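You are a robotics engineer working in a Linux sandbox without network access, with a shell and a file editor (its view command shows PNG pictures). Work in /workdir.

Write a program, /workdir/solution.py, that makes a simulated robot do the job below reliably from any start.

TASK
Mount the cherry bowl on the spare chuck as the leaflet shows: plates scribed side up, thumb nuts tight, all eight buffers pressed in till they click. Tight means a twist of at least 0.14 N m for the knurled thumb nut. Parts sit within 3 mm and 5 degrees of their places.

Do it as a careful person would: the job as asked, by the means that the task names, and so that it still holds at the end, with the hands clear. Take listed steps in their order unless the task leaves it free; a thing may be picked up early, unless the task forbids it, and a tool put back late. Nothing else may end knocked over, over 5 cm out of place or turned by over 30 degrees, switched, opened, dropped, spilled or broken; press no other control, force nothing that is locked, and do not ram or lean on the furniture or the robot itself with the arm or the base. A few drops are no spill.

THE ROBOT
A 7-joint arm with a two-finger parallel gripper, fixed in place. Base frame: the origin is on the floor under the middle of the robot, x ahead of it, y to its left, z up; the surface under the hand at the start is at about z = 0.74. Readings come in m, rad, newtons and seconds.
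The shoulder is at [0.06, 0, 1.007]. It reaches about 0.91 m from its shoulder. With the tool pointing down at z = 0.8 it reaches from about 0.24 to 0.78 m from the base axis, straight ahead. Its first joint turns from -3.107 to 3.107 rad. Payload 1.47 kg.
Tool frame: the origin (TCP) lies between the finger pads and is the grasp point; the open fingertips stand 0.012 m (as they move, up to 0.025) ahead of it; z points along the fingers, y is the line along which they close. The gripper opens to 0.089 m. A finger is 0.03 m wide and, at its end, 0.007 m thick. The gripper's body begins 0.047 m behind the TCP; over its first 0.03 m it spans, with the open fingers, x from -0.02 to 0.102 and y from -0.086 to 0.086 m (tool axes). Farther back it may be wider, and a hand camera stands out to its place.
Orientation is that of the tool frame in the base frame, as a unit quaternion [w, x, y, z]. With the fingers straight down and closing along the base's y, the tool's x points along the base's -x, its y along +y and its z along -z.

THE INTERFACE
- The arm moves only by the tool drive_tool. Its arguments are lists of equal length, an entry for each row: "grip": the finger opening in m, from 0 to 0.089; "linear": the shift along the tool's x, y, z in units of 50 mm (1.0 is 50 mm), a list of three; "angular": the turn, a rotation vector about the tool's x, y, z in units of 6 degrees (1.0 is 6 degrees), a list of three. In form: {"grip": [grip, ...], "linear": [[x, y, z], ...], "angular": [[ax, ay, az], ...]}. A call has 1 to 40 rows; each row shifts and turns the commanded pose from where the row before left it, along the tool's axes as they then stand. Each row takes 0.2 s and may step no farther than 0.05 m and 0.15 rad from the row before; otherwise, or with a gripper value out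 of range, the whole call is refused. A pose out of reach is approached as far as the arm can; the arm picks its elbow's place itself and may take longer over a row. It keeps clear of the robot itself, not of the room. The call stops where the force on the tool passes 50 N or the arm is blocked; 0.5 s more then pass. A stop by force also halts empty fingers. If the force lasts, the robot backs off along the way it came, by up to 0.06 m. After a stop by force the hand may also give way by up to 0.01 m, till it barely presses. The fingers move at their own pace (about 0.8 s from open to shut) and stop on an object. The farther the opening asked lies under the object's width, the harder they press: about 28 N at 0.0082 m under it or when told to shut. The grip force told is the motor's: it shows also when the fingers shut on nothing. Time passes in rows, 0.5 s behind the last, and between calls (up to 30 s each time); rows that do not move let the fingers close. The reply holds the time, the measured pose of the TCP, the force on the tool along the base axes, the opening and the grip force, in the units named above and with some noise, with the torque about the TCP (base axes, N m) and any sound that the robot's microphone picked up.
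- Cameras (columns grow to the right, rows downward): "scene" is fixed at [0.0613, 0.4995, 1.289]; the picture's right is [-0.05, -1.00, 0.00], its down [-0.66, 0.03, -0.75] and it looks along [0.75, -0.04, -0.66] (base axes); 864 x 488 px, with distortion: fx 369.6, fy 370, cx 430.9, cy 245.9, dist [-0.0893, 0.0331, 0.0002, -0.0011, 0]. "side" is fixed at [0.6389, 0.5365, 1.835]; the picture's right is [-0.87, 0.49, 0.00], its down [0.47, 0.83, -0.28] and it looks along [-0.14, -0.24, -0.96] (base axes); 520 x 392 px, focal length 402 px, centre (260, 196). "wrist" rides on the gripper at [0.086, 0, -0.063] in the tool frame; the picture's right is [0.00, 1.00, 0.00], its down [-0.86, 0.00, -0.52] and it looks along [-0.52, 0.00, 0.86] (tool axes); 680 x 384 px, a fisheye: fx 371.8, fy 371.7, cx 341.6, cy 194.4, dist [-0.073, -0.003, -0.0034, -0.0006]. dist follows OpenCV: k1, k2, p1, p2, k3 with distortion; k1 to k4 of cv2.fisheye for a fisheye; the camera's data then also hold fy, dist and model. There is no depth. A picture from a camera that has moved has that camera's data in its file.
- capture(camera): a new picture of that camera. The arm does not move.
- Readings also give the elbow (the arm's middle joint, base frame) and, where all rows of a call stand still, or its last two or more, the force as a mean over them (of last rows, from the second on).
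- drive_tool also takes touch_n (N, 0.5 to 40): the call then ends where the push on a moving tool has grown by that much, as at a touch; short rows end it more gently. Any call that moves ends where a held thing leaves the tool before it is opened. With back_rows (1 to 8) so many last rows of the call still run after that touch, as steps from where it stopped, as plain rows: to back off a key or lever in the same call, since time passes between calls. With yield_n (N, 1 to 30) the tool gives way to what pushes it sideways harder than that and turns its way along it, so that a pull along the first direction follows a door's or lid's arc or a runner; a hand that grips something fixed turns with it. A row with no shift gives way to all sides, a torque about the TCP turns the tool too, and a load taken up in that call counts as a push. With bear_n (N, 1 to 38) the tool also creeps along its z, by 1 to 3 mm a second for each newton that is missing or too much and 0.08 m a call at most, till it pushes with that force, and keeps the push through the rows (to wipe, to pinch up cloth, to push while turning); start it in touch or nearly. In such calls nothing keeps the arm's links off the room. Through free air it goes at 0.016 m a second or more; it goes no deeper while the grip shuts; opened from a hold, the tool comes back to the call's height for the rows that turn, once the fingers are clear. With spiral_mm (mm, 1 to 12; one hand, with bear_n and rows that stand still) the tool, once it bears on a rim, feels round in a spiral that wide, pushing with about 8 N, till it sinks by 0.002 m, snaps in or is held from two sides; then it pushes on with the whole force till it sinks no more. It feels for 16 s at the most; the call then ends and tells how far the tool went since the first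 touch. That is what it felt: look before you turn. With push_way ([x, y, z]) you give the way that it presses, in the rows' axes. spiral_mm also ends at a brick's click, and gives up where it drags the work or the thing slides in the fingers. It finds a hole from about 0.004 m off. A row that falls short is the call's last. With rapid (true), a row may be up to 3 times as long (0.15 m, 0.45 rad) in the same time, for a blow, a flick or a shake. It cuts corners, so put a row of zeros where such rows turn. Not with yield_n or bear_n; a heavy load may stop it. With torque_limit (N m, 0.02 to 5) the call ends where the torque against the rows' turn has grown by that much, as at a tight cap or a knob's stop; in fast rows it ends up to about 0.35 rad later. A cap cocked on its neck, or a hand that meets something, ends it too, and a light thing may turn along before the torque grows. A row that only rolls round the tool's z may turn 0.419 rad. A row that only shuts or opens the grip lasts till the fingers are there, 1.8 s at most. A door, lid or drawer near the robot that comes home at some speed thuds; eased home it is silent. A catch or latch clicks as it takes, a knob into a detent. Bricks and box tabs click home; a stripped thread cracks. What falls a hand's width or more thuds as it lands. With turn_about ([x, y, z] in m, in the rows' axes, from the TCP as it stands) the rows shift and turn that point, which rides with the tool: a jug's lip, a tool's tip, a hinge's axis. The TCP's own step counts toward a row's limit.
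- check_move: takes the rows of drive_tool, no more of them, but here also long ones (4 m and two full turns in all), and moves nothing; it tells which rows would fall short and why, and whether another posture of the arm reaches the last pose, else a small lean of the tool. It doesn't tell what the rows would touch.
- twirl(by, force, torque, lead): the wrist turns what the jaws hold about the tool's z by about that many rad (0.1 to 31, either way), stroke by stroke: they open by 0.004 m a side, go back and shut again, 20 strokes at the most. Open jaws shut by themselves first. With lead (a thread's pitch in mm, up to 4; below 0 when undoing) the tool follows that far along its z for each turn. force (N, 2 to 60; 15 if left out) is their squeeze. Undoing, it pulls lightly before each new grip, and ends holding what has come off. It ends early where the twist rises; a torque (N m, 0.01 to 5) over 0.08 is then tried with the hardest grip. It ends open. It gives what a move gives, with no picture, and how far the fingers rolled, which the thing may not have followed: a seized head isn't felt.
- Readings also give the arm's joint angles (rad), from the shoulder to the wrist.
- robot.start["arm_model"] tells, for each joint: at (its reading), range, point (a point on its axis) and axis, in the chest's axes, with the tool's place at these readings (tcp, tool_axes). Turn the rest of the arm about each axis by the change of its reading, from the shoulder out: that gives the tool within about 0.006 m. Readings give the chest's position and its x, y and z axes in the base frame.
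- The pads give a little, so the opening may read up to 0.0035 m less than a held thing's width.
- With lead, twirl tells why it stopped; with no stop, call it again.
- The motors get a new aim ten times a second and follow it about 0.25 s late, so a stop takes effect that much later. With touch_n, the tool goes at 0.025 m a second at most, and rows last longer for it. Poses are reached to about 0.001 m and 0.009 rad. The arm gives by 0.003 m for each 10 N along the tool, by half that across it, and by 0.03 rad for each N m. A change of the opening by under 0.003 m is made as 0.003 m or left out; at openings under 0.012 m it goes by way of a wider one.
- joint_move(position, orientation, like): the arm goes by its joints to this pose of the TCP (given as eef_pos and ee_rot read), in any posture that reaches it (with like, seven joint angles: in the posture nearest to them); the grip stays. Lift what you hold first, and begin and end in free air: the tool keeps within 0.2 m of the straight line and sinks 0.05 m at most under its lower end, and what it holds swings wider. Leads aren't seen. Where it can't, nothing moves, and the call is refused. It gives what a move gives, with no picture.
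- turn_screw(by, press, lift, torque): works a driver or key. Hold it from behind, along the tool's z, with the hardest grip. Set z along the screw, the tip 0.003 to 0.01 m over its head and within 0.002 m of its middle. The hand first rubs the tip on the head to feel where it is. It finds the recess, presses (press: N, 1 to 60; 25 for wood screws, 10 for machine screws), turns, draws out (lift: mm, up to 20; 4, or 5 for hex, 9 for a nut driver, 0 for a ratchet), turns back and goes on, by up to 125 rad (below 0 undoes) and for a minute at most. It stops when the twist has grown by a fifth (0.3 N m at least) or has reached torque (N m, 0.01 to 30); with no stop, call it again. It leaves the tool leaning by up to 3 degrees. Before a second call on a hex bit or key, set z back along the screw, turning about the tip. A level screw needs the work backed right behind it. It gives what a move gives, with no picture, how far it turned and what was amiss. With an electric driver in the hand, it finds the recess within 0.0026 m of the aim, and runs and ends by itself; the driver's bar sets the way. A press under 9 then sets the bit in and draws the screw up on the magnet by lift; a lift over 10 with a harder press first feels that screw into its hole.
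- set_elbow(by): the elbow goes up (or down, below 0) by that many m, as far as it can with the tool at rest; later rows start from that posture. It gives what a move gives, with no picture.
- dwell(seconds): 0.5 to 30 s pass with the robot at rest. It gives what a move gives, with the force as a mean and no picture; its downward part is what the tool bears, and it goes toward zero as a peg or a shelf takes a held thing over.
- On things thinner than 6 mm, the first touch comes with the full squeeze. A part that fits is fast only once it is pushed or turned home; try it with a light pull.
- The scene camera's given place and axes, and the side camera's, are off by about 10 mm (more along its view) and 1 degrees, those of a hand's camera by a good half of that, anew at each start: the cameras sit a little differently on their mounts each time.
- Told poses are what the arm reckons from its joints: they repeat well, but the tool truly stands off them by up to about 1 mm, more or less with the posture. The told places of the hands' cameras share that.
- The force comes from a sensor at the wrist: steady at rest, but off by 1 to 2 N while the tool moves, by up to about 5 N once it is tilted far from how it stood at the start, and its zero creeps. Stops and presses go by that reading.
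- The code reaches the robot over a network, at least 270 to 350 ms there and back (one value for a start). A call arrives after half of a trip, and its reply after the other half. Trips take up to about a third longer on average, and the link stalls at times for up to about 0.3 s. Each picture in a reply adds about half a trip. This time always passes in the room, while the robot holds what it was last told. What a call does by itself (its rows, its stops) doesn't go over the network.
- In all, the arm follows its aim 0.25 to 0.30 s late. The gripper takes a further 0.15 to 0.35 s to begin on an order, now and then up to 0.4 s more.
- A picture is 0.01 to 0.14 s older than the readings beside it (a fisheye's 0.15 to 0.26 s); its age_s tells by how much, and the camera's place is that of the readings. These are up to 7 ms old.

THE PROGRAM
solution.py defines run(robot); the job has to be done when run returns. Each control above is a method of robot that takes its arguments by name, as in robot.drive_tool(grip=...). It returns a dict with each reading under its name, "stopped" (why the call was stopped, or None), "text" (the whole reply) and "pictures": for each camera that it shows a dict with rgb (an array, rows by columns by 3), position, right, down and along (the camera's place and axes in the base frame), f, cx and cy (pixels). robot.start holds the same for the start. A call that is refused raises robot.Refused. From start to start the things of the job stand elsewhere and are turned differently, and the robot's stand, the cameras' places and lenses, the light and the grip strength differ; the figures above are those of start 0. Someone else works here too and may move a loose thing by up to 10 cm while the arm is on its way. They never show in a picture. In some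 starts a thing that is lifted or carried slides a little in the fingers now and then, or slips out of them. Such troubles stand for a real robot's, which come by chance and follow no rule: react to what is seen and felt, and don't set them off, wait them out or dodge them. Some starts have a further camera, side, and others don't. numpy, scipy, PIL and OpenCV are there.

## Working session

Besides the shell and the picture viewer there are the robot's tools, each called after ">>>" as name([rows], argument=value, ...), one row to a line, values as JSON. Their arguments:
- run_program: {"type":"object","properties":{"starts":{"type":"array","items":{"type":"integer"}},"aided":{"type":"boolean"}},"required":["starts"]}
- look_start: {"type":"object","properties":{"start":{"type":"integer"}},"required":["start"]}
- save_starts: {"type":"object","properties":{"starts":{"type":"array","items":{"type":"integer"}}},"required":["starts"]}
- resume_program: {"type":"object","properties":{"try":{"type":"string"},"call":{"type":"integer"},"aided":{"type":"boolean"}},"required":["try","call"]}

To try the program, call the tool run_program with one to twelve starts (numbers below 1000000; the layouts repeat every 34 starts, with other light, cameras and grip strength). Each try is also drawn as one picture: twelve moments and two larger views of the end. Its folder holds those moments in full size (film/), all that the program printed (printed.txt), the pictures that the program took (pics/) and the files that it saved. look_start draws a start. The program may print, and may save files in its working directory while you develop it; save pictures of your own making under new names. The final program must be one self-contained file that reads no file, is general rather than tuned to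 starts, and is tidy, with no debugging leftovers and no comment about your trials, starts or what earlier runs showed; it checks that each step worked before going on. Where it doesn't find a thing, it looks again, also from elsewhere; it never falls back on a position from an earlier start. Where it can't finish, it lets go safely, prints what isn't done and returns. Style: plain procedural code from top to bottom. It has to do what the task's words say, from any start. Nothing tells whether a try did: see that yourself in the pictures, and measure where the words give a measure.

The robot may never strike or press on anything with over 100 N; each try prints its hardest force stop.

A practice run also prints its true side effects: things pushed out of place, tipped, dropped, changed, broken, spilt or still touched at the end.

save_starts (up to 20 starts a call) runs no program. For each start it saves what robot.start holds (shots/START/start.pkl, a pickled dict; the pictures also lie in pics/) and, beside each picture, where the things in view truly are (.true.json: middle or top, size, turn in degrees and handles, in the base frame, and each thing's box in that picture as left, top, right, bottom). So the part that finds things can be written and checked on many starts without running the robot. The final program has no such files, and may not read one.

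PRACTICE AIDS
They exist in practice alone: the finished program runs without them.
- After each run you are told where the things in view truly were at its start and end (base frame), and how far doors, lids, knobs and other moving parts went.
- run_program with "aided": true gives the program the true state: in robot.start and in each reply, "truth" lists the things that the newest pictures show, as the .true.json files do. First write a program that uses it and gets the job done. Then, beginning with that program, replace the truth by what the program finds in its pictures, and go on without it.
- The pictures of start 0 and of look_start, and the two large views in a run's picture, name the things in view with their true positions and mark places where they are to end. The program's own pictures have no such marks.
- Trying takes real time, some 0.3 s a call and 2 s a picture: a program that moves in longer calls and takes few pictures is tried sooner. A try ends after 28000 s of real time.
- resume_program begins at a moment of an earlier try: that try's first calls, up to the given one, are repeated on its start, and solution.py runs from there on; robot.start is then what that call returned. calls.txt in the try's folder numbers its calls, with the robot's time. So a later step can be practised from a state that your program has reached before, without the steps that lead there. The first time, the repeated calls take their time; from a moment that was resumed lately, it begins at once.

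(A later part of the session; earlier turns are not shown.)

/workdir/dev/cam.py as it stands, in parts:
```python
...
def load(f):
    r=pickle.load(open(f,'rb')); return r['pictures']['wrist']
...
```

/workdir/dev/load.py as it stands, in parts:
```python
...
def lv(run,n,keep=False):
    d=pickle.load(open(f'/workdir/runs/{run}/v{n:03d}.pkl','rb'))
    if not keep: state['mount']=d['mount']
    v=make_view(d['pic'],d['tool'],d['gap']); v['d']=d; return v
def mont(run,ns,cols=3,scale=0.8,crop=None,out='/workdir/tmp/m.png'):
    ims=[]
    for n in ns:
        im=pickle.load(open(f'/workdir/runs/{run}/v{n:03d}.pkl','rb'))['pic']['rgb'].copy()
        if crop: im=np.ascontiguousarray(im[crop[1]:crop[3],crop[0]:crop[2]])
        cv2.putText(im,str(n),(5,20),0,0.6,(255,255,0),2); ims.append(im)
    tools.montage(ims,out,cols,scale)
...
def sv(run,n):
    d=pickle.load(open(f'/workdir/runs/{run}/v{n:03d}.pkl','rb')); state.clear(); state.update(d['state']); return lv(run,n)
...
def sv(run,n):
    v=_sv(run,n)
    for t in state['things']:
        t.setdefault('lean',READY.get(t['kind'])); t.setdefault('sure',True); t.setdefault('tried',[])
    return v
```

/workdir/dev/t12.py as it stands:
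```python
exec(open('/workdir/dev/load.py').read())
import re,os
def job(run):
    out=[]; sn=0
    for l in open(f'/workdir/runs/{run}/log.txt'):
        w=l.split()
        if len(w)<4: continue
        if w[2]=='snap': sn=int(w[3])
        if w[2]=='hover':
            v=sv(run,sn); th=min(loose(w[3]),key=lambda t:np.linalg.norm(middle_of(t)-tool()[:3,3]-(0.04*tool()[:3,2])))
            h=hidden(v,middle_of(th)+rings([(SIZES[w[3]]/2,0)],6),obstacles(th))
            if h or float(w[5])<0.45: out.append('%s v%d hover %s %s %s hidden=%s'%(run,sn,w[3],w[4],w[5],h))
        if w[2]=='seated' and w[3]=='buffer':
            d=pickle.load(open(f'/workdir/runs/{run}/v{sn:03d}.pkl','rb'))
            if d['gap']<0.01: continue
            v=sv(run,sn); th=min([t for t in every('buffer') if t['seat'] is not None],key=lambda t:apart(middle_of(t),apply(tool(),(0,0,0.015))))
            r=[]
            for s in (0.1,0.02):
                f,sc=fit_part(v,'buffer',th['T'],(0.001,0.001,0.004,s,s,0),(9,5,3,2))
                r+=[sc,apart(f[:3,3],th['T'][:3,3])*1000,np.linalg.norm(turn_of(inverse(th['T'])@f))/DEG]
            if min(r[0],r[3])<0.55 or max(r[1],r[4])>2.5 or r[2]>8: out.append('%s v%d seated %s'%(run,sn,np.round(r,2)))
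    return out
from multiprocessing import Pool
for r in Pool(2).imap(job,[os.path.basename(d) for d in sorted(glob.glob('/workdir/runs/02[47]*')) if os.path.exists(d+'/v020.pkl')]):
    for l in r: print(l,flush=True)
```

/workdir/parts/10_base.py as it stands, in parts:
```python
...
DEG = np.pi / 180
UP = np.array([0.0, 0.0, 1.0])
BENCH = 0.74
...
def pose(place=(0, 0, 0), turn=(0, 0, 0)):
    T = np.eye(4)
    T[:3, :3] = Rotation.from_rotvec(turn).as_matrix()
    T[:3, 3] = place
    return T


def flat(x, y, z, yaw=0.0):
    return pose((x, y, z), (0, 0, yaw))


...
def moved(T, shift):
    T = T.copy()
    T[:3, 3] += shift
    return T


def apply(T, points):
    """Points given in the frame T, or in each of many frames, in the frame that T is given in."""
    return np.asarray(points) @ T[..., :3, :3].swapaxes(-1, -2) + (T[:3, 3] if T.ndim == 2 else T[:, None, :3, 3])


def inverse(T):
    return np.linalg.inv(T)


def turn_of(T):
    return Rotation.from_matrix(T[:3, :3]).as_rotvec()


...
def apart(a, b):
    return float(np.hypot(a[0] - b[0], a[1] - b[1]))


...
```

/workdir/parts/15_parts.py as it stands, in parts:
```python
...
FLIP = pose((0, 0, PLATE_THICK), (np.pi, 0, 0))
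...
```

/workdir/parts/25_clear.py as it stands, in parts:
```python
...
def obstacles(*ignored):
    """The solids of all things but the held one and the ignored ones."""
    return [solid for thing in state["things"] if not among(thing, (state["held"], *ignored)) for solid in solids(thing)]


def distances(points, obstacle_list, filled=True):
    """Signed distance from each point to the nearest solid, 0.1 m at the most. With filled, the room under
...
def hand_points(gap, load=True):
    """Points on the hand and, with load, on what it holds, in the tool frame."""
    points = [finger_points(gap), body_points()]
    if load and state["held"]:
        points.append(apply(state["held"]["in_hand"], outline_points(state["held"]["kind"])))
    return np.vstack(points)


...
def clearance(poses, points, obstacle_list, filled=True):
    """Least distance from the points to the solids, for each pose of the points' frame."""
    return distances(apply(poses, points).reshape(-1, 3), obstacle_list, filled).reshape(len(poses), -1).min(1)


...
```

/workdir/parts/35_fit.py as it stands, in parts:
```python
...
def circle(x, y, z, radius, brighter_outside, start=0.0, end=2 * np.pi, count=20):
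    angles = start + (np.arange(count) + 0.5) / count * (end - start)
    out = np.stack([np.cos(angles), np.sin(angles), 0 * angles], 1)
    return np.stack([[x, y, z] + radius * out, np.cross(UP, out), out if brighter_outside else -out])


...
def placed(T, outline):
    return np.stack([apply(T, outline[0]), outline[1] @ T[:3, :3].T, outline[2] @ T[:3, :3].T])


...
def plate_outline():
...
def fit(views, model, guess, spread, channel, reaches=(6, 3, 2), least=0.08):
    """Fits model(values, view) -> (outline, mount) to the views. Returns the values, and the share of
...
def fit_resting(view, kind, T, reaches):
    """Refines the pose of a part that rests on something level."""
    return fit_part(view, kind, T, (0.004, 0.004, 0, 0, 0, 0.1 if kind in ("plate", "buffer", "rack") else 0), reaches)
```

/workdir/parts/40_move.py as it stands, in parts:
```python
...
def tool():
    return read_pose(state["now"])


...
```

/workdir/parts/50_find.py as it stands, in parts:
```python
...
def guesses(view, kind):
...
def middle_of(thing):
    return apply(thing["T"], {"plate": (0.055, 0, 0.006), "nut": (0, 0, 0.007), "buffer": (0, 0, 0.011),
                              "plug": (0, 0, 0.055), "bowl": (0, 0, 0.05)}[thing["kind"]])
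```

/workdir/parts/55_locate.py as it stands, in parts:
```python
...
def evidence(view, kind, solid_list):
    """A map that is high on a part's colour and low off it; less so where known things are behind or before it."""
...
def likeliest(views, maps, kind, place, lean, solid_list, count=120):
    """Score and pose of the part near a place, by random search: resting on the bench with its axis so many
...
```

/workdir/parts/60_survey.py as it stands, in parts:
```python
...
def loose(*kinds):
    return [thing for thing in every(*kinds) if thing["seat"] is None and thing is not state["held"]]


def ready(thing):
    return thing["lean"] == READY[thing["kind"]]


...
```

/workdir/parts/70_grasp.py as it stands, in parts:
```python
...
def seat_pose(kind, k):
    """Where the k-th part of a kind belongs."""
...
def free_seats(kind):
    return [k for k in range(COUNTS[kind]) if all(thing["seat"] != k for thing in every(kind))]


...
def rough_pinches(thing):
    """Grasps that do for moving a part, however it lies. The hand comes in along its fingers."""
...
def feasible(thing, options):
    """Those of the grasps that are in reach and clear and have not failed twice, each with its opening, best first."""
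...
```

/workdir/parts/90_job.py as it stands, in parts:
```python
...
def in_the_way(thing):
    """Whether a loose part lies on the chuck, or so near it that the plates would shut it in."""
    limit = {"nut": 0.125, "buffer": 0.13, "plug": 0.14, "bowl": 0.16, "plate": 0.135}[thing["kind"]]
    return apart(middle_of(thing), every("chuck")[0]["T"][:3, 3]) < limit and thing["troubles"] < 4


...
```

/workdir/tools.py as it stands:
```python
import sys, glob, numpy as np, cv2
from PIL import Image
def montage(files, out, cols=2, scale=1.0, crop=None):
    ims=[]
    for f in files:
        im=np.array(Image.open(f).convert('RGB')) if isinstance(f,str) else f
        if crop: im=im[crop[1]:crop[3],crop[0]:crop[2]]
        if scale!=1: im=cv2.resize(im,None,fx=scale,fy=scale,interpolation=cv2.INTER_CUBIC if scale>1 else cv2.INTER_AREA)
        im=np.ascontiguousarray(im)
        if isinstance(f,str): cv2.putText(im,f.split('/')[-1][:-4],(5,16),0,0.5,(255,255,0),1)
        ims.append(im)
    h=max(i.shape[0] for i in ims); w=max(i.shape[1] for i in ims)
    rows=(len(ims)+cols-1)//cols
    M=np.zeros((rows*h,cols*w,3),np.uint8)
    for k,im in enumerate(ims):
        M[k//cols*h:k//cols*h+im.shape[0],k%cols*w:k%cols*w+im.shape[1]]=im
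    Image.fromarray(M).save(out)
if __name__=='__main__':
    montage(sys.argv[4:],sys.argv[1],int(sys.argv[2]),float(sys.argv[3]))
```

```bash
cd /workdir && Q=1 W=300 ./LL 029_start61 212 232; grep -E "PART|LOCATE|SETBACK|seated|CHECKP" runs/029_start61/log.txt | cut -c1-140 | tail -75
```

```text
647 #212 drive 4 {'touch_n': 4} [0.4205, 0.4341, 0.7627] F [0.3, -0.5, 0.4] gap 0.0736 0.1 q [1.0, 0.6, -0.1, 1.8, 0.1, 0.7, 0.0] 
650 #213 drive 1 [0.4205, 0.4342, 0.763] F [0.7, -0.4, 0.5] gap 0.0611 28.1 q [1.0, 0.6, -0.1, 1.8, 0.1, 0.7, 0.0] 
652 #214 drive 2 [0.4205, 0.4343, 0.763] F [0.7, -0.3, 0.5] gap 0.0611 27.8 q [1.0, 0.6, -0.1, 1.8, 0.1, 0.7, 0.0] 
654 #215 drive 6 {'touch_n': 20} [0.4202, 0.4343, 0.7827] F [0.2, -0.2, -1.4] gap 0.0611 27.9 q [1.0, 0.6, -0.1, 1.8, 0.1, 0.8, 0.0] 
656 #215 route 43 2.9153
656 #216 drive 25 [0.4839, 0.2094, 0.7836] F [-0.2, -0.5, -1.3] gap 0.0611 27.3 q [0.6, 0.3, -0.1, 2.2, 0.1, 0.6, -0.8] 
664 #217 drive 24 [0.5012, -0.0375, 0.8592] F [0.3, 0.0, -1.6] gap 0.0611 27.5 q [0.2, 0.1, -0.3, 2.3, 0.0, 0.8, -1.7] 
669 #218 snap 67
669 #218 grip plate [0.3986, -0.1503, 3.8369] [0.8811, 1.1952, 0.19] 0.7212
669 #219 drive 4 [0.5011, -0.0376, 0.8618] F [0.2, -0.3, -1.3] gap 0.0611 27.5 q [0.2, 0.1, -0.3, 2.3, 0.0, 0.8, -1.7] 
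672 #220 drive 13 {'touch_n': 4} [0.5134, -0.0381, 0.8433] F [26.0, -0.7, -12.8] gap 0.0078 16.1 q [0.2, 0.1, -0.3, 2.3, 0.1, 0.7, -1.7] ['stopped in row 9: the held thing left the tool]
675 #220 SETBACK the plate slipped out of the fingers
675 #221 drive 4 [0.5145, -0.0381, 0.8431] F [4.0, -0.8, -0.1] gap 0.0056 27.2 q [0.2, 0.1, -0.3, 2.3, 0.1, 0.7, -1.7] ['stopped in row 3: the force on the tool passed its limit at 62 N (the readings are from after the stop)]
676 #221 route 8 0.16
676 #222 drive 19 [0.4461, -0.0074, 0.9232] F [-0.1, -0.2, -0.2] gap 0.0888 0.1 q [0.2, -0.2, -0.2, 2.4, -0.1, 1.0, -2.6] 
681 #223 snap 68
681 #223 route 20 0.4
681 #224 drive 22 [0.4969, -0.0766, 0.9012] F [0.1, -0.3, 0.2] gap 0.0888 0.1 q [-0.0, -0.0, -0.2, 2.2, 0.0, 0.9, -0.1] 
688 #225 drive 21 [0.5251, -0.1434, 0.868] F [0.4, -0.3, 0.4] gap 0.0888 0.1 q [-0.0, 0.2, -0.3, 2.1, 0.1, 0.8, 1.9] 
694 #226 snap 69
694 #226 route 9 0.18
694 #227 drive 21 [0.5723, -0.1173, 0.8679] F [0.2, -0.5, 0.3] gap 0.0888 0.0 q [-0.2, 0.3, -0.1, 2.0, 0.0, 0.9, -0.0] 
700 #228 snap 70
700 #228 route 8 0.16
700 #229 drive 12 [0.5352, -0.1039, 0.8711] F [0.2, 0.0, 0.3] gap 0.0888 0.0 q [0.0, 0.0, -0.2, 2.4, -0.4, 0.4, 0.9] 
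704 #230 snap 71
704 #230 route 21 0.42
704 #231 drive 37 [0.5507, -0.1937, 0.8454] F [0.0, -0.5, 0.1] gap 0.0888 0.0 q [-0.9, 1.0, 0.3, 1.2, 0.4, 1.7, -2.4] 
713 #232 snap 72
713 #232 arcs [0.0, -0.004699999932199717, -0.00430000014603138, -0.002899999963119626]
713 #232 LOCATE plate 0.1267 None [0.4959, -0.0618, 0.7864] 113.2147
713 #232 route 15 0.3
164 #52 LOCATE plate 0.1059 None [0.2868, 0.1192, 0.7803] 90.1822
213 #67 LOCATE plate 0.1647 None [0.2995, -0.2278, 0.7719] 88.7683
242 #76 LOCATE plate 0.062 None [0.4648, -0.3777, 0.8081] 135.8216
289 #89 LOCATE plate 0.1127 None [0.2868, -0.2422, 0.7783] 106.9765
335 #103 LOCATE plate 0.107 None [0.2804, -0.0476, 0.7665] 137.633
392 #121 LOCATE plate 0.556 0 [0.4189, 0.435, 0.746] 0.0
392 #121 CHECKPOINT plate
406 #124 PART nut [0.4936, 0.0326, 0.747] 0 aside
433 #134 CHECKPOINT plate
437 #136 PART buffer [0.5964, -0.137, 0.749] 90 aside
466 #146 CHECKPOINT plate
471 #148 PART buffer [0.531, -0.151, 0.749] 90 aside
502 #158 CHECKPOINT plate
514 #162 PART buffer [0.5049, -0.0997, 0.749] 90 aside
548 #172 CHECKPOINT plate
554 #175 PART plate [0.4507, 0.1288, 0.746] 0 direct
590 #189 seated plate [0.4452, 0.0263, 1.1894] [0.966, 1.1298, -0.0849] 0.6897
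590 #189 CHECKPOINT plate
598 #192 PART plate [0.5249, 0.2691, 0.746] 0 direct
632 #206 seated plate [-0.0613, 0.2571, 1.1517] [-1.1086, 0.7074, -0.2456] 0.75
632 #206 CHECKPOINT plate
640 #209 PART plate [0.4193, 0.4351, 0.746] 0 direct
675 #220 SETBACK the plate slipped out of the fingers
676 #221 CHECKPOINT plate
713 #232 LOCATE plate 0.1267 None [0.4959, -0.0618, 0.7864] 113.2147
750 #243 LOCATE plate 0.1663 None [0.4864, -0.044, 0.791] 66.1381
795 #257 LOCATE plate 0.1111 None [0.2952, -0.2084, 0.7737] 97.5389
837 #270 LOCATE plate 0.1045 None [0.2967, 0.0552, 0.7818] 90.5389
876 #282 LOCATE plate 0.1149 None [0.2806, 0.009, 0.7912] 133.4291
912 #292 LOCATE plate 0.0597 None [0.4603, -0.2126, 0.7533] 165.4351
946 #302 LOCATE plate 0.1273 None [0.2617, -0.3814, 0.7691] 119.7449
996 #317 LOCATE plate 0.1639 None [0.2998, -0.2216, 0.7683] 88.7503
1027 #327 LOCATE plate 0.0423 None [0.4712, -0.3666, 0.7917] 140.8839
1058 #336 LOCATE plate 0.1457 None [0.4824, -0.0373, 0.8085] 95.9659
1106 #350 LOCATE plate 0.1037 None [0.2938, -0.2299, 0.764] 102.4635
1152 #364 LOCATE plate 0.1308 None [0.2375, -0.0071, 0.7747] 90.9238
1183 #375 LOCATE plate 0.1977 None [0.5059, -0.0138, 0.821] 162.666
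1250 #395 LOCATE plate 0.1963 None [0.5011, -0.037, 0.8163] 28.4845
1298 #409 LOCATE plate 0.0957 None [0.2638, -0.1048, 0.7784] 112.2472
1321 #417 PART plate [0.6844, 0.3769, 0.746] 0 aside
1349 #427 CHECKPOINT plate
1352 #429 PART plate [0.5052, 0.2762, 0.746] 0 direct
1429 #448 SETBACK the plate would not go in
1447 #453 CHECKPOINT plate
1452 #456 PART plate [0.4984, 0.2666, 0.746] 0 direct
1528 #475 SETBACK the plate would not go in
1546 #480 CHECKPOINT plate
1550 #482 PART plate [0.4976, 0.236, 0.746] 0 direct
1617 #501 SETBACK the plate would not go in
1635 #506 CHECKPOINT plate
1639 #508 PART plate [0.4979, 0.2364, 0.746] 0 direct
1717 #527 SETBACK the plate would not go in
1735 #532 CHECKPOINT plate
1738 #534 PART plate [0.4974, 0.2367, 0.746] 0 direct
1817 #554 SETBACK the plate would not go in
```

```bash
cd /workdir && cat > dev/t11.py <<'E'
exec(open('/workdir/dev/load.py').read())
ims=[]
for r,ns in (('029_start61',(67,68,70,17,145,20)),('029_start54',(19,21,22,110,112,114))):
  for n in ns:
    im=pickle.load(open(f'/workdir/runs/{r}/v{n:03d}.pkl','rb'))['pic']['rgb'].copy(); cv2.putText(im,r[-2:]+':%d'%n,(5,20),0,0.6,(255,255,0),2); ims.append(im)
tools.montage(ims,'/workdir/tmp/m.png',3,0.8)
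E
python3 dev/t11.py; grep -E "counts|LOCATE" runs/029_start61/log.txt | head -8; grep -E "counts|LOCATE|PART plug" runs/029_start59/log.txt | cut -c1-140 | head -20
```

```text
164 #52 LOCATE plate 0.1059 None [0.2868, 0.1192, 0.7803] 90.1822
213 #67 LOCATE plate 0.1647 None [0.2995, -0.2278, 0.7719] 88.7683
242 #76 LOCATE plate 0.062 None [0.4648, -0.3777, 0.8081] 135.8216
289 #89 LOCATE plate 0.1127 None [0.2868, -0.2422, 0.7783] 106.9765
335 #103 LOCATE plate 0.107 None [0.2804, -0.0476, 0.7665] 137.633
392 #121 LOCATE plate 0.556 0 [0.4189, 0.435, 0.746] 0.0
392 #121 counts {'plate': 4, 'nut': 4, 'buffer': 8, 'plug': 1, 'bowl': 1}
713 #232 LOCATE plate 0.1267 None [0.4959, -0.0618, 0.7864] 113.2147
96 #37 counts {'plate': 4, 'nut': 4, 'buffer': 8, 'plug': 1, 'bowl': 1}
1952 #489 LOCATE plug 0.2456 0 [0.7264, 0.2494, 0.795] 0.0
1988 #501 LOCATE plug 0.2459 0 [0.7266, 0.2495, 0.795] 0.0
2022 #513 LOCATE plug 0.2451 0 [0.7264, 0.2496, 0.795] 0.0
2056 #525 LOCATE plug 0.2353 0 [0.7265, 0.2494, 0.795] 0.0
2092 #537 LOCATE plug 0.2402 0 [0.7265, 0.2494, 0.795] 0.0
```

View /workdir/tmp/m.png

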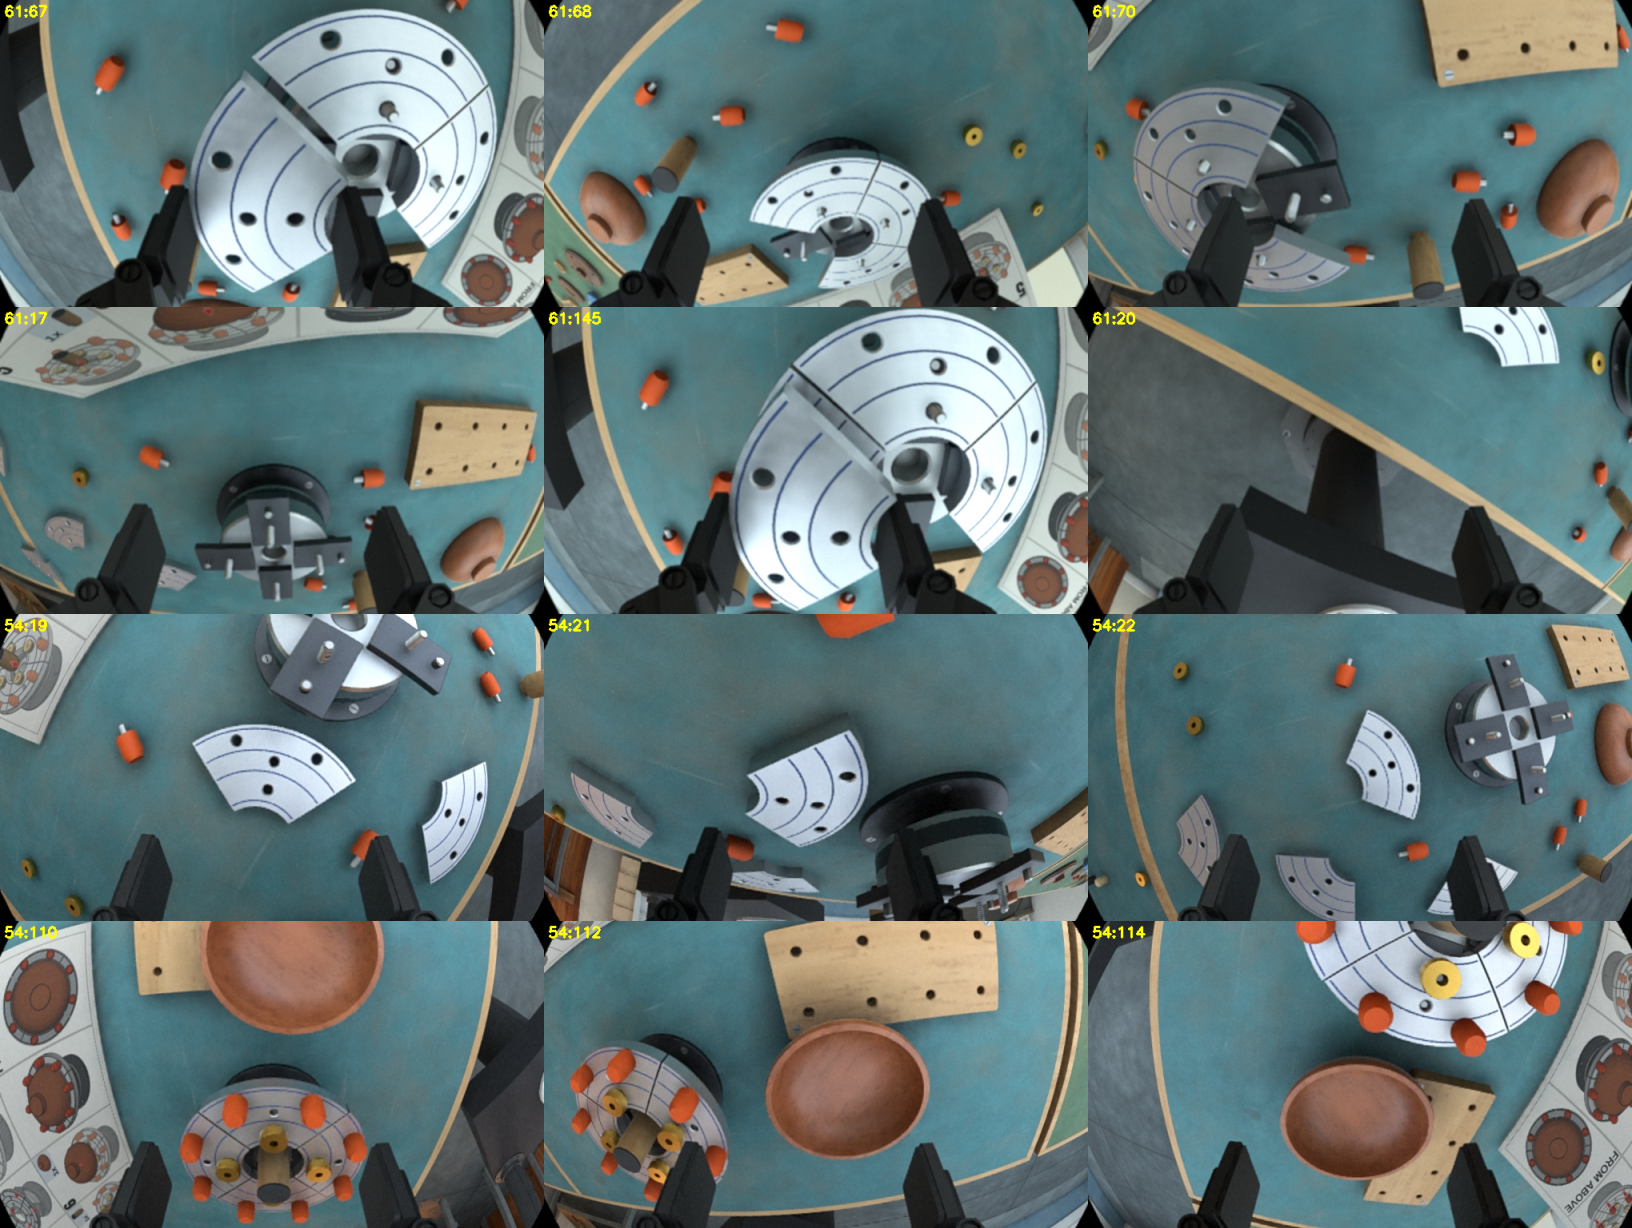

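```bash
cd /workdir && W=200 ./LL 029_start59 472 492 | grep -v drive; cat > dev/t11.py <<'E'
exec(open('/workdir/dev/load.py').read())
import re
L=open('/workdir/runs/029_start59/log.txt').read().split('\n')
ns=[int(l.split()[3]) for l in L if ' snap ' in l and 'drive' not in l and 476<=int(l.split()[1][1:])<=492]
print(ns); mont('029_start59',ns[:6],3,0.8)
v=sv('029_start54',19)
T=tool()
for t in loose('plate'):
    if in_the_way(t):
        for g in feasible(t,rough_pinches(t))[:3]:
            H=moved(g['tool'],0.04*g['back']); P=hand_points(g['opening'])
            print(g['cost'],g['lay']/DEG,H[:3,3],[round(float(clearance(moved(H,z*UP)[None],P,obstacles(t),False)[0]),4) for z in (-0.04,-0.02,0,0.01,0.02,0.03)])
E
python3 dev/t11.py; grep -h LOCATE runs/02[4-9]*/log.txt | awk '{print $4, ($5<0.25?"rej":"acc"), int($5*20)/20}' | sort | uniq -c
```

```text
1912 #473 snap 99
1912 #473 seated buffer [-1.2372, 0.8002, 0.208] [-0.8599, 2.9256, -0.0] 0.9583
1912 #473 route 11 0.22
1920 #475 top [-0.3243, -0.2197, -0.1586]
1922 #476 press 15 [0.0757, 0.5803, -1.6586] 1
1924 #478 snap 100
1924 #478 seated buffer [-0.2593, 0.1707, -0.5787] [-0.0, -0.0, -0.0] 0.9762
1924 #478 route 5 0.1
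1929 #480 snap 101
1929 #480 route 17 0.34
1935 #482 snap 102
1935 #482 route 10 0.2
1941 #484 snap 103
1941 #484 route 8 0.16
1945 #486 snap 104
1945 #486 route 16 0.32
1950 #488 joint 0 {'position': [0.715, 0.261, 0.902], 'orientation': [-0.003, 0.381, 0.925, 0.0], 'like': [0.378, 1.071, 0.0, 0.586, 0.004, 1.49, -1.983]} [0.7144, 0.261, 0.9018] F [0.1, 0.1, -0.4] ga
1952 #489 snap 105
1952 #489 poses plug [(0, 0.246), (90, 0.1), (180, 0.194)] 0.254 True
1952 #489 LOCATE plug 0.2456 0 [0.7264, 0.2494, 0.795] 0.0
1952 #489 route 14 0.28
1960 #491 snap 106
1960 #491 route 16 0.32
[100, 101, 102, 103, 104, 105, 106]
3.066153333546054 -20.0 [0.3102 0.4921 0.8039] [0.012, 0.0083, 0.0022, 0.0005, 0.0047, 0.0137]
3.4161757735410747 -20.0 [0.3102 0.4921 0.8074] [0.013, 0.0083, 0.0015, 0.0005, 0.0076, 0.017]
     19 bowl acc 0.5
      1 bowl acc 0.7
      3 buffer acc 0.3
      3 buffer acc 0.4
      9 buffer acc 0.5
     19 buffer acc 0.55
      9 buffer acc 0.6
      4 buffer rej 0
      1 nut acc 0.25
      1 nut acc 0.55
      7 nut acc 0.6
      5 nut acc 0.65
      4 nut rej 0
      1 plate acc 0.4
      3 plate acc 0.45
      7 plate acc 0.5
      2 plate acc 0.55
      1 plate acc 0.6
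      1 plate rej 0
      4 plate rej 0.05
     18 plate rej 0.1
      7 plate rej 0.15
      1 plate rej 0.2
      1 plug acc 0.3
      5 plug rej 0.2
```

View /workdir/tmp/m.png

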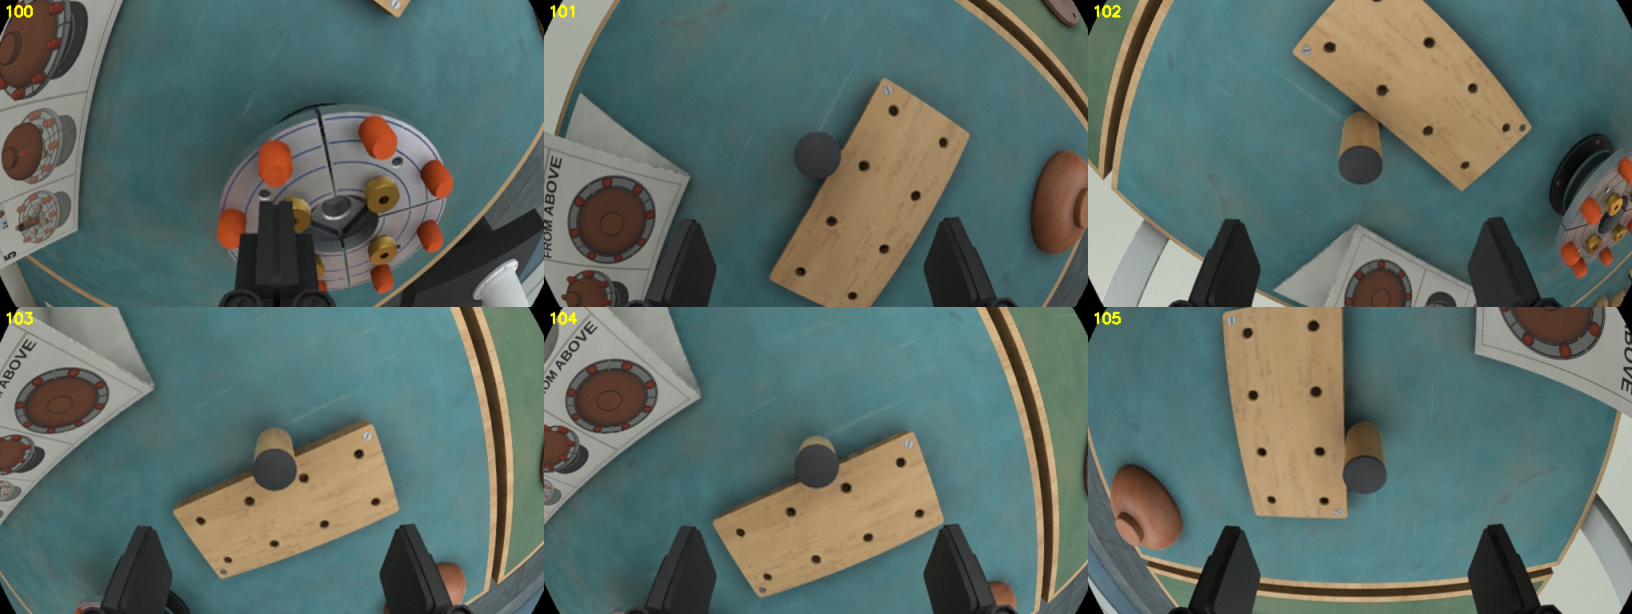

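```bash
cd /workdir && cat > dev/t13.py <<'E'
exec(open('/workdir/dev/load.py').read())
import re,os
def edge(views,T):
    top = T if T[2, 2] > 0 else T @ FLIP
    x, s = fit(views, lambda x, _: (placed(top @ pose(x[:3], x[3:]), plate_outline()), None), np.zeros(6),(0.003, 0.003, 0.003, 0.05, 0.05, 0.05), "r", (8, 5, 3, 2))
    return s, top@pose(x[:3],x[3:])
def job(run):
    out=[]; sn=[]; last=None
    for l in open(f'/workdir/runs/{run}/log.txt'):
        w=l.split()
        if len(w)<4: continue
        if w[2]=='snap': sn.append(int(w[3]))
        if w[2]=='LOCATE' and w[3]=='plate' and '[' in l:
            p=np.array(eval(l[l.index('['):l.index(']')+1])); 
            sv(run,sn[-1]); views=[lv(run,n) for n in sn[-4:]]
            th=min(loose('plate'),key=lambda t:np.linalg.norm(middle_of(t)-p)); sl=obstacles(th); place=middle_of(th)
            maps=[evidence(v,'plate',sl) for v in views]; near=[s for s in sl if distances(place[None],[s],False)[0]<0.1]
            fs,F=likeliest(views,maps,'plate',place,None,near)
            r='%s v%d %s contrast %.2f edge %.2f'%(run,sn[-1],p,fs,edge(views,F)[0])
            for k in free_seats('plate'):
                S=seat_pose('plate',k)
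                if apart(apply(S,(0.055,0,0)),place)<0.07:
                    s,T=edge(views,S); r+=' | seat %d %.2f %s %s'%(k,s,np.round((T-S)[:3,3]*1000,1),np.round(turn_of(inverse(S)@T)/DEG,1))
            out.append(r)
        if w[2] in('hover','PART') and w[3]=='plug':
            v=sv(run,sn[-1]); th=loose('plug')[0]
            if not ready(th): continue
            T,s=fit_resting(v,'plug',th['T'],(4,2.5,2))
            o=circle(0,0,0.07,0.014,True,count=32)
            x,s2=fit([v],lambda x,_:(placed(th['T']@pose((x[0],x[1],0)),o),None),np.zeros(2),(0.004,0.004),'g',(4,2.5,2))
            out.append('P %s %s %.2f %.2f %s'%(run,w[2],s,s2,np.round((apply(th['T'],(x[0],x[1],0))-T[:3,3])[:2]*1000,1)))
    return out
from multiprocessing import Pool
R=sum(Pool(2).map(job,[os.path.basename(d) for d in sorted(glob.glob('/workdir/runs/02[479]*')) if os.path.exists(d+'/v020.pkl')]),[])
for l in R:
    if l[0]!='P': print(l)
P=np.array([[float(x) for x in l.replace('[',' ').replace(']',' ').split()[3:]] for l in R if l[0]=='P']); print(len(P),P.min(0),np.percentile(P,10,0),np.median(P,0),P.max(0))
for n in (101,103,104,105):
    v=sv('029_start59',n); T0=flat(0.7266,0.2495,BENCH); o=circle(0,0,0.07,0.014,True,count=32)
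    print(fit([v],lambda x,_:(placed(T0@pose((x[0],x[1],0)),o),None),np.zeros(2),(0.004,0.004),'g',(4,2.5,2)),fit_resting(v,'plug',T0,(4,2.5,2))[1],[g[:2,3] for g in guesses(v,'plug')])
E
time OMP_NUM_THREADS=1 python3 dev/t13.py
```

```text
024_start52 v21 [ 0.4607 -0.2699  0.746 ] contrast 0.52 edge 0.84
024_start53 v27 [0.5487 0.275  0.746 ] contrast 0.50 edge 0.83
024_start53 v37 [0.5535 0.42   0.746 ] contrast 0.47 edge 0.84
024_start64 v39 [0.4017 0.6742 0.746 ] contrast 0.65 edge 0.73
027_start36 v34 [0.4252 0.0401 0.746 ] contrast 0.51 edge 0.83
027_start44 v22 [0.2502 0.1403 0.7692] contrast 0.13 edge 0.15
027_start44 v28 [ 0.2138 -0.1792  0.7836] contrast 0.14 edge 0.03
027_start44 v32 [ 0.2135 -0.0049  0.7717] contrast 0.13 edge 0.06
027_start44 v39 [0.4252 0.5397 0.746 ] contrast 0.54 edge 0.77
027_start46 v22 [0.2477 0.1321 0.7754] contrast 0.10 edge 0.09
027_start46 v28 [ 0.2059 -0.1959  0.7917] contrast 0.13 edge 0.02
027_start46 v35 [0.4118 0.564  0.746 ] contrast 0.57 edge 0.79
027_start46 v48 [0.481  0.2116 0.746 ] contrast 0.52 edge 0.84
027_start46 v67 [0.5278 0.1997 0.746 ] contrast 0.50 edge 0.88
027_start47 v22 [ 0.3044 -0.3071  0.7754] contrast 0.22 edge 0.02
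027_start47 v29 [ 0.3052 -0.2988  0.7764] contrast 0.13 edge 0.05
027_start47 v33 [ 0.2569 -0.1592  0.7974] contrast 0.10 edge 0.00
027_start47 v38 [ 0.2419 -0.3642  0.7733] contrast 0.15 edge 0.04
027_start47 v43 [ 0.3043 -0.7046  0.7782] contrast 0.16 edge 0.03
027_start47 v49 [ 0.2617 -0.2383  0.7781] contrast 0.11 edge 0.04
027_start47 v53 [0.3539 0.313  0.746 ] contrast 0.54 edge 0.83
027_start47 v69 [0.5931 0.1569 0.746 ] contrast 0.51 edge 0.87
029_start54 v26 [0.2901 0.4881 0.746 ] contrast 0.49 edge 0.80
029_start61 v22 [0.2868 0.1192 0.7803] contrast 0.11 edge 0.14
029_start61 v27 [ 0.2995 -0.2278  0.7719] contrast 0.16 edge 0.18
029_start61 v31 [ 0.4648 -0.3777  0.8081] contrast 0.06 edge 0.06
029_start61 v36 [ 0.2868 -0.2422  0.7783] contrast 0.11 edge 0.03
029_start61 v40 [ 0.2804 -0.0476  0.7665] contrast 0.11 edge 0.05
029_start61 v48 [0.4189 0.435  0.746 ] contrast 0.56 edge 0.82
029_start61 v72 [ 0.4959 -0.0618  0.7864] contrast 0.13 edge 0.10 | seat 3 0.07 [-3.1  0.6  6.5] [0.4 3.7 2.7]
029_start61 v77 [ 0.4864 -0.044   0.791 ] contrast 0.17 edge 0.09 | seat 2 0.61 [0.8 1.8 0.3] [-0.1  0.1  1.2]
029_start61 v81 [ 0.2952 -0.2084  0.7737] contrast 0.11 edge 0.18
029_start61 v85 [0.2967 0.0552 0.7818] contrast 0.10 edge 0.10
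029_start61 v90 [0.2806 0.009  0.7912] contrast 0.11 edge 0.04
029_start61 v95 [ 0.4603 -0.2126  0.7533] contrast 0.06 edge 0.06
029_start61 v99 [ 0.2617 -0.3814  0.7691] contrast 0.13 edge 0.05
029_start61 v104 [ 0.2998 -0.2216  0.7683] contrast 0.16 edge 0.19
029_start61 v108 [ 0.4712 -0.3666  0.7917] contrast 0.04 edge 0.04
029_start61 v112 [ 0.4824 -0.0373  0.8085] contrast 0.15 edge 0.17 | seat 3 0.05 [2.6 0.6 2.1] [-0.3  1.8 -1.8]
029_start61 v117 [ 0.2938 -0.2299  0.764 ] contrast 0.10 edge 0.06
029_start61 v121 [ 0.2375 -0.0071  0.7747] contrast 0.13 edge 0.05
029_start61 v125 [ 0.5059 -0.0138  0.821 ] contrast 0.20 edge 0.18
029_start61 v133 [ 0.5011 -0.037   0.8163] contrast 0.20 edge 0.21 | seat 2 0.53 [0.6 1.8 1.1] [-0.1  1.1  1.4]
029_start61 v137 [ 0.2638 -0.1048  0.7784] contrast 0.10 edge 0.02
029_start62 v36 [ 0.4746 -0.0837  0.746 ] contrast 0.44 edge 0.85
92 [ 0.5   0.12 -2.5  -2.4 ] [ 0.67   0.593 -0.69  -0.7  ] [0.96  0.825 0.    0.   ] [1.  1.  0.8 1.7]
(array([-0.0006,  0.0002]), np.float64(0.8125)) 0.5208333333333334 [array([0.7259, 0.2496]), array([0.7322, 0.4705]), array([0.701 , 0.4752])]
(array([0.0006, 0.0005]), np.float64(0.90625)) 0.4583333333333333 [array([0.727 , 0.2491]), array([0.6663, 0.4498])]
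(array([0.0001, 0.0005]), np.float64(0.8125)) 0.4791666666666667 [array([0.7275, 0.2502]), array([0.6606, 0.4493])]
(array([-0.0009,  0.0012]), np.float64(0.75)) 0.6666666666666666 [array([0.7258, 0.2493]), array([ 0.5936, -0.124 ]), array([0.5454, 0.0316]), array([0.7569, 0.4267])]
real	1m11.494s
user	1m47.965s
sys	0m0.683s
```

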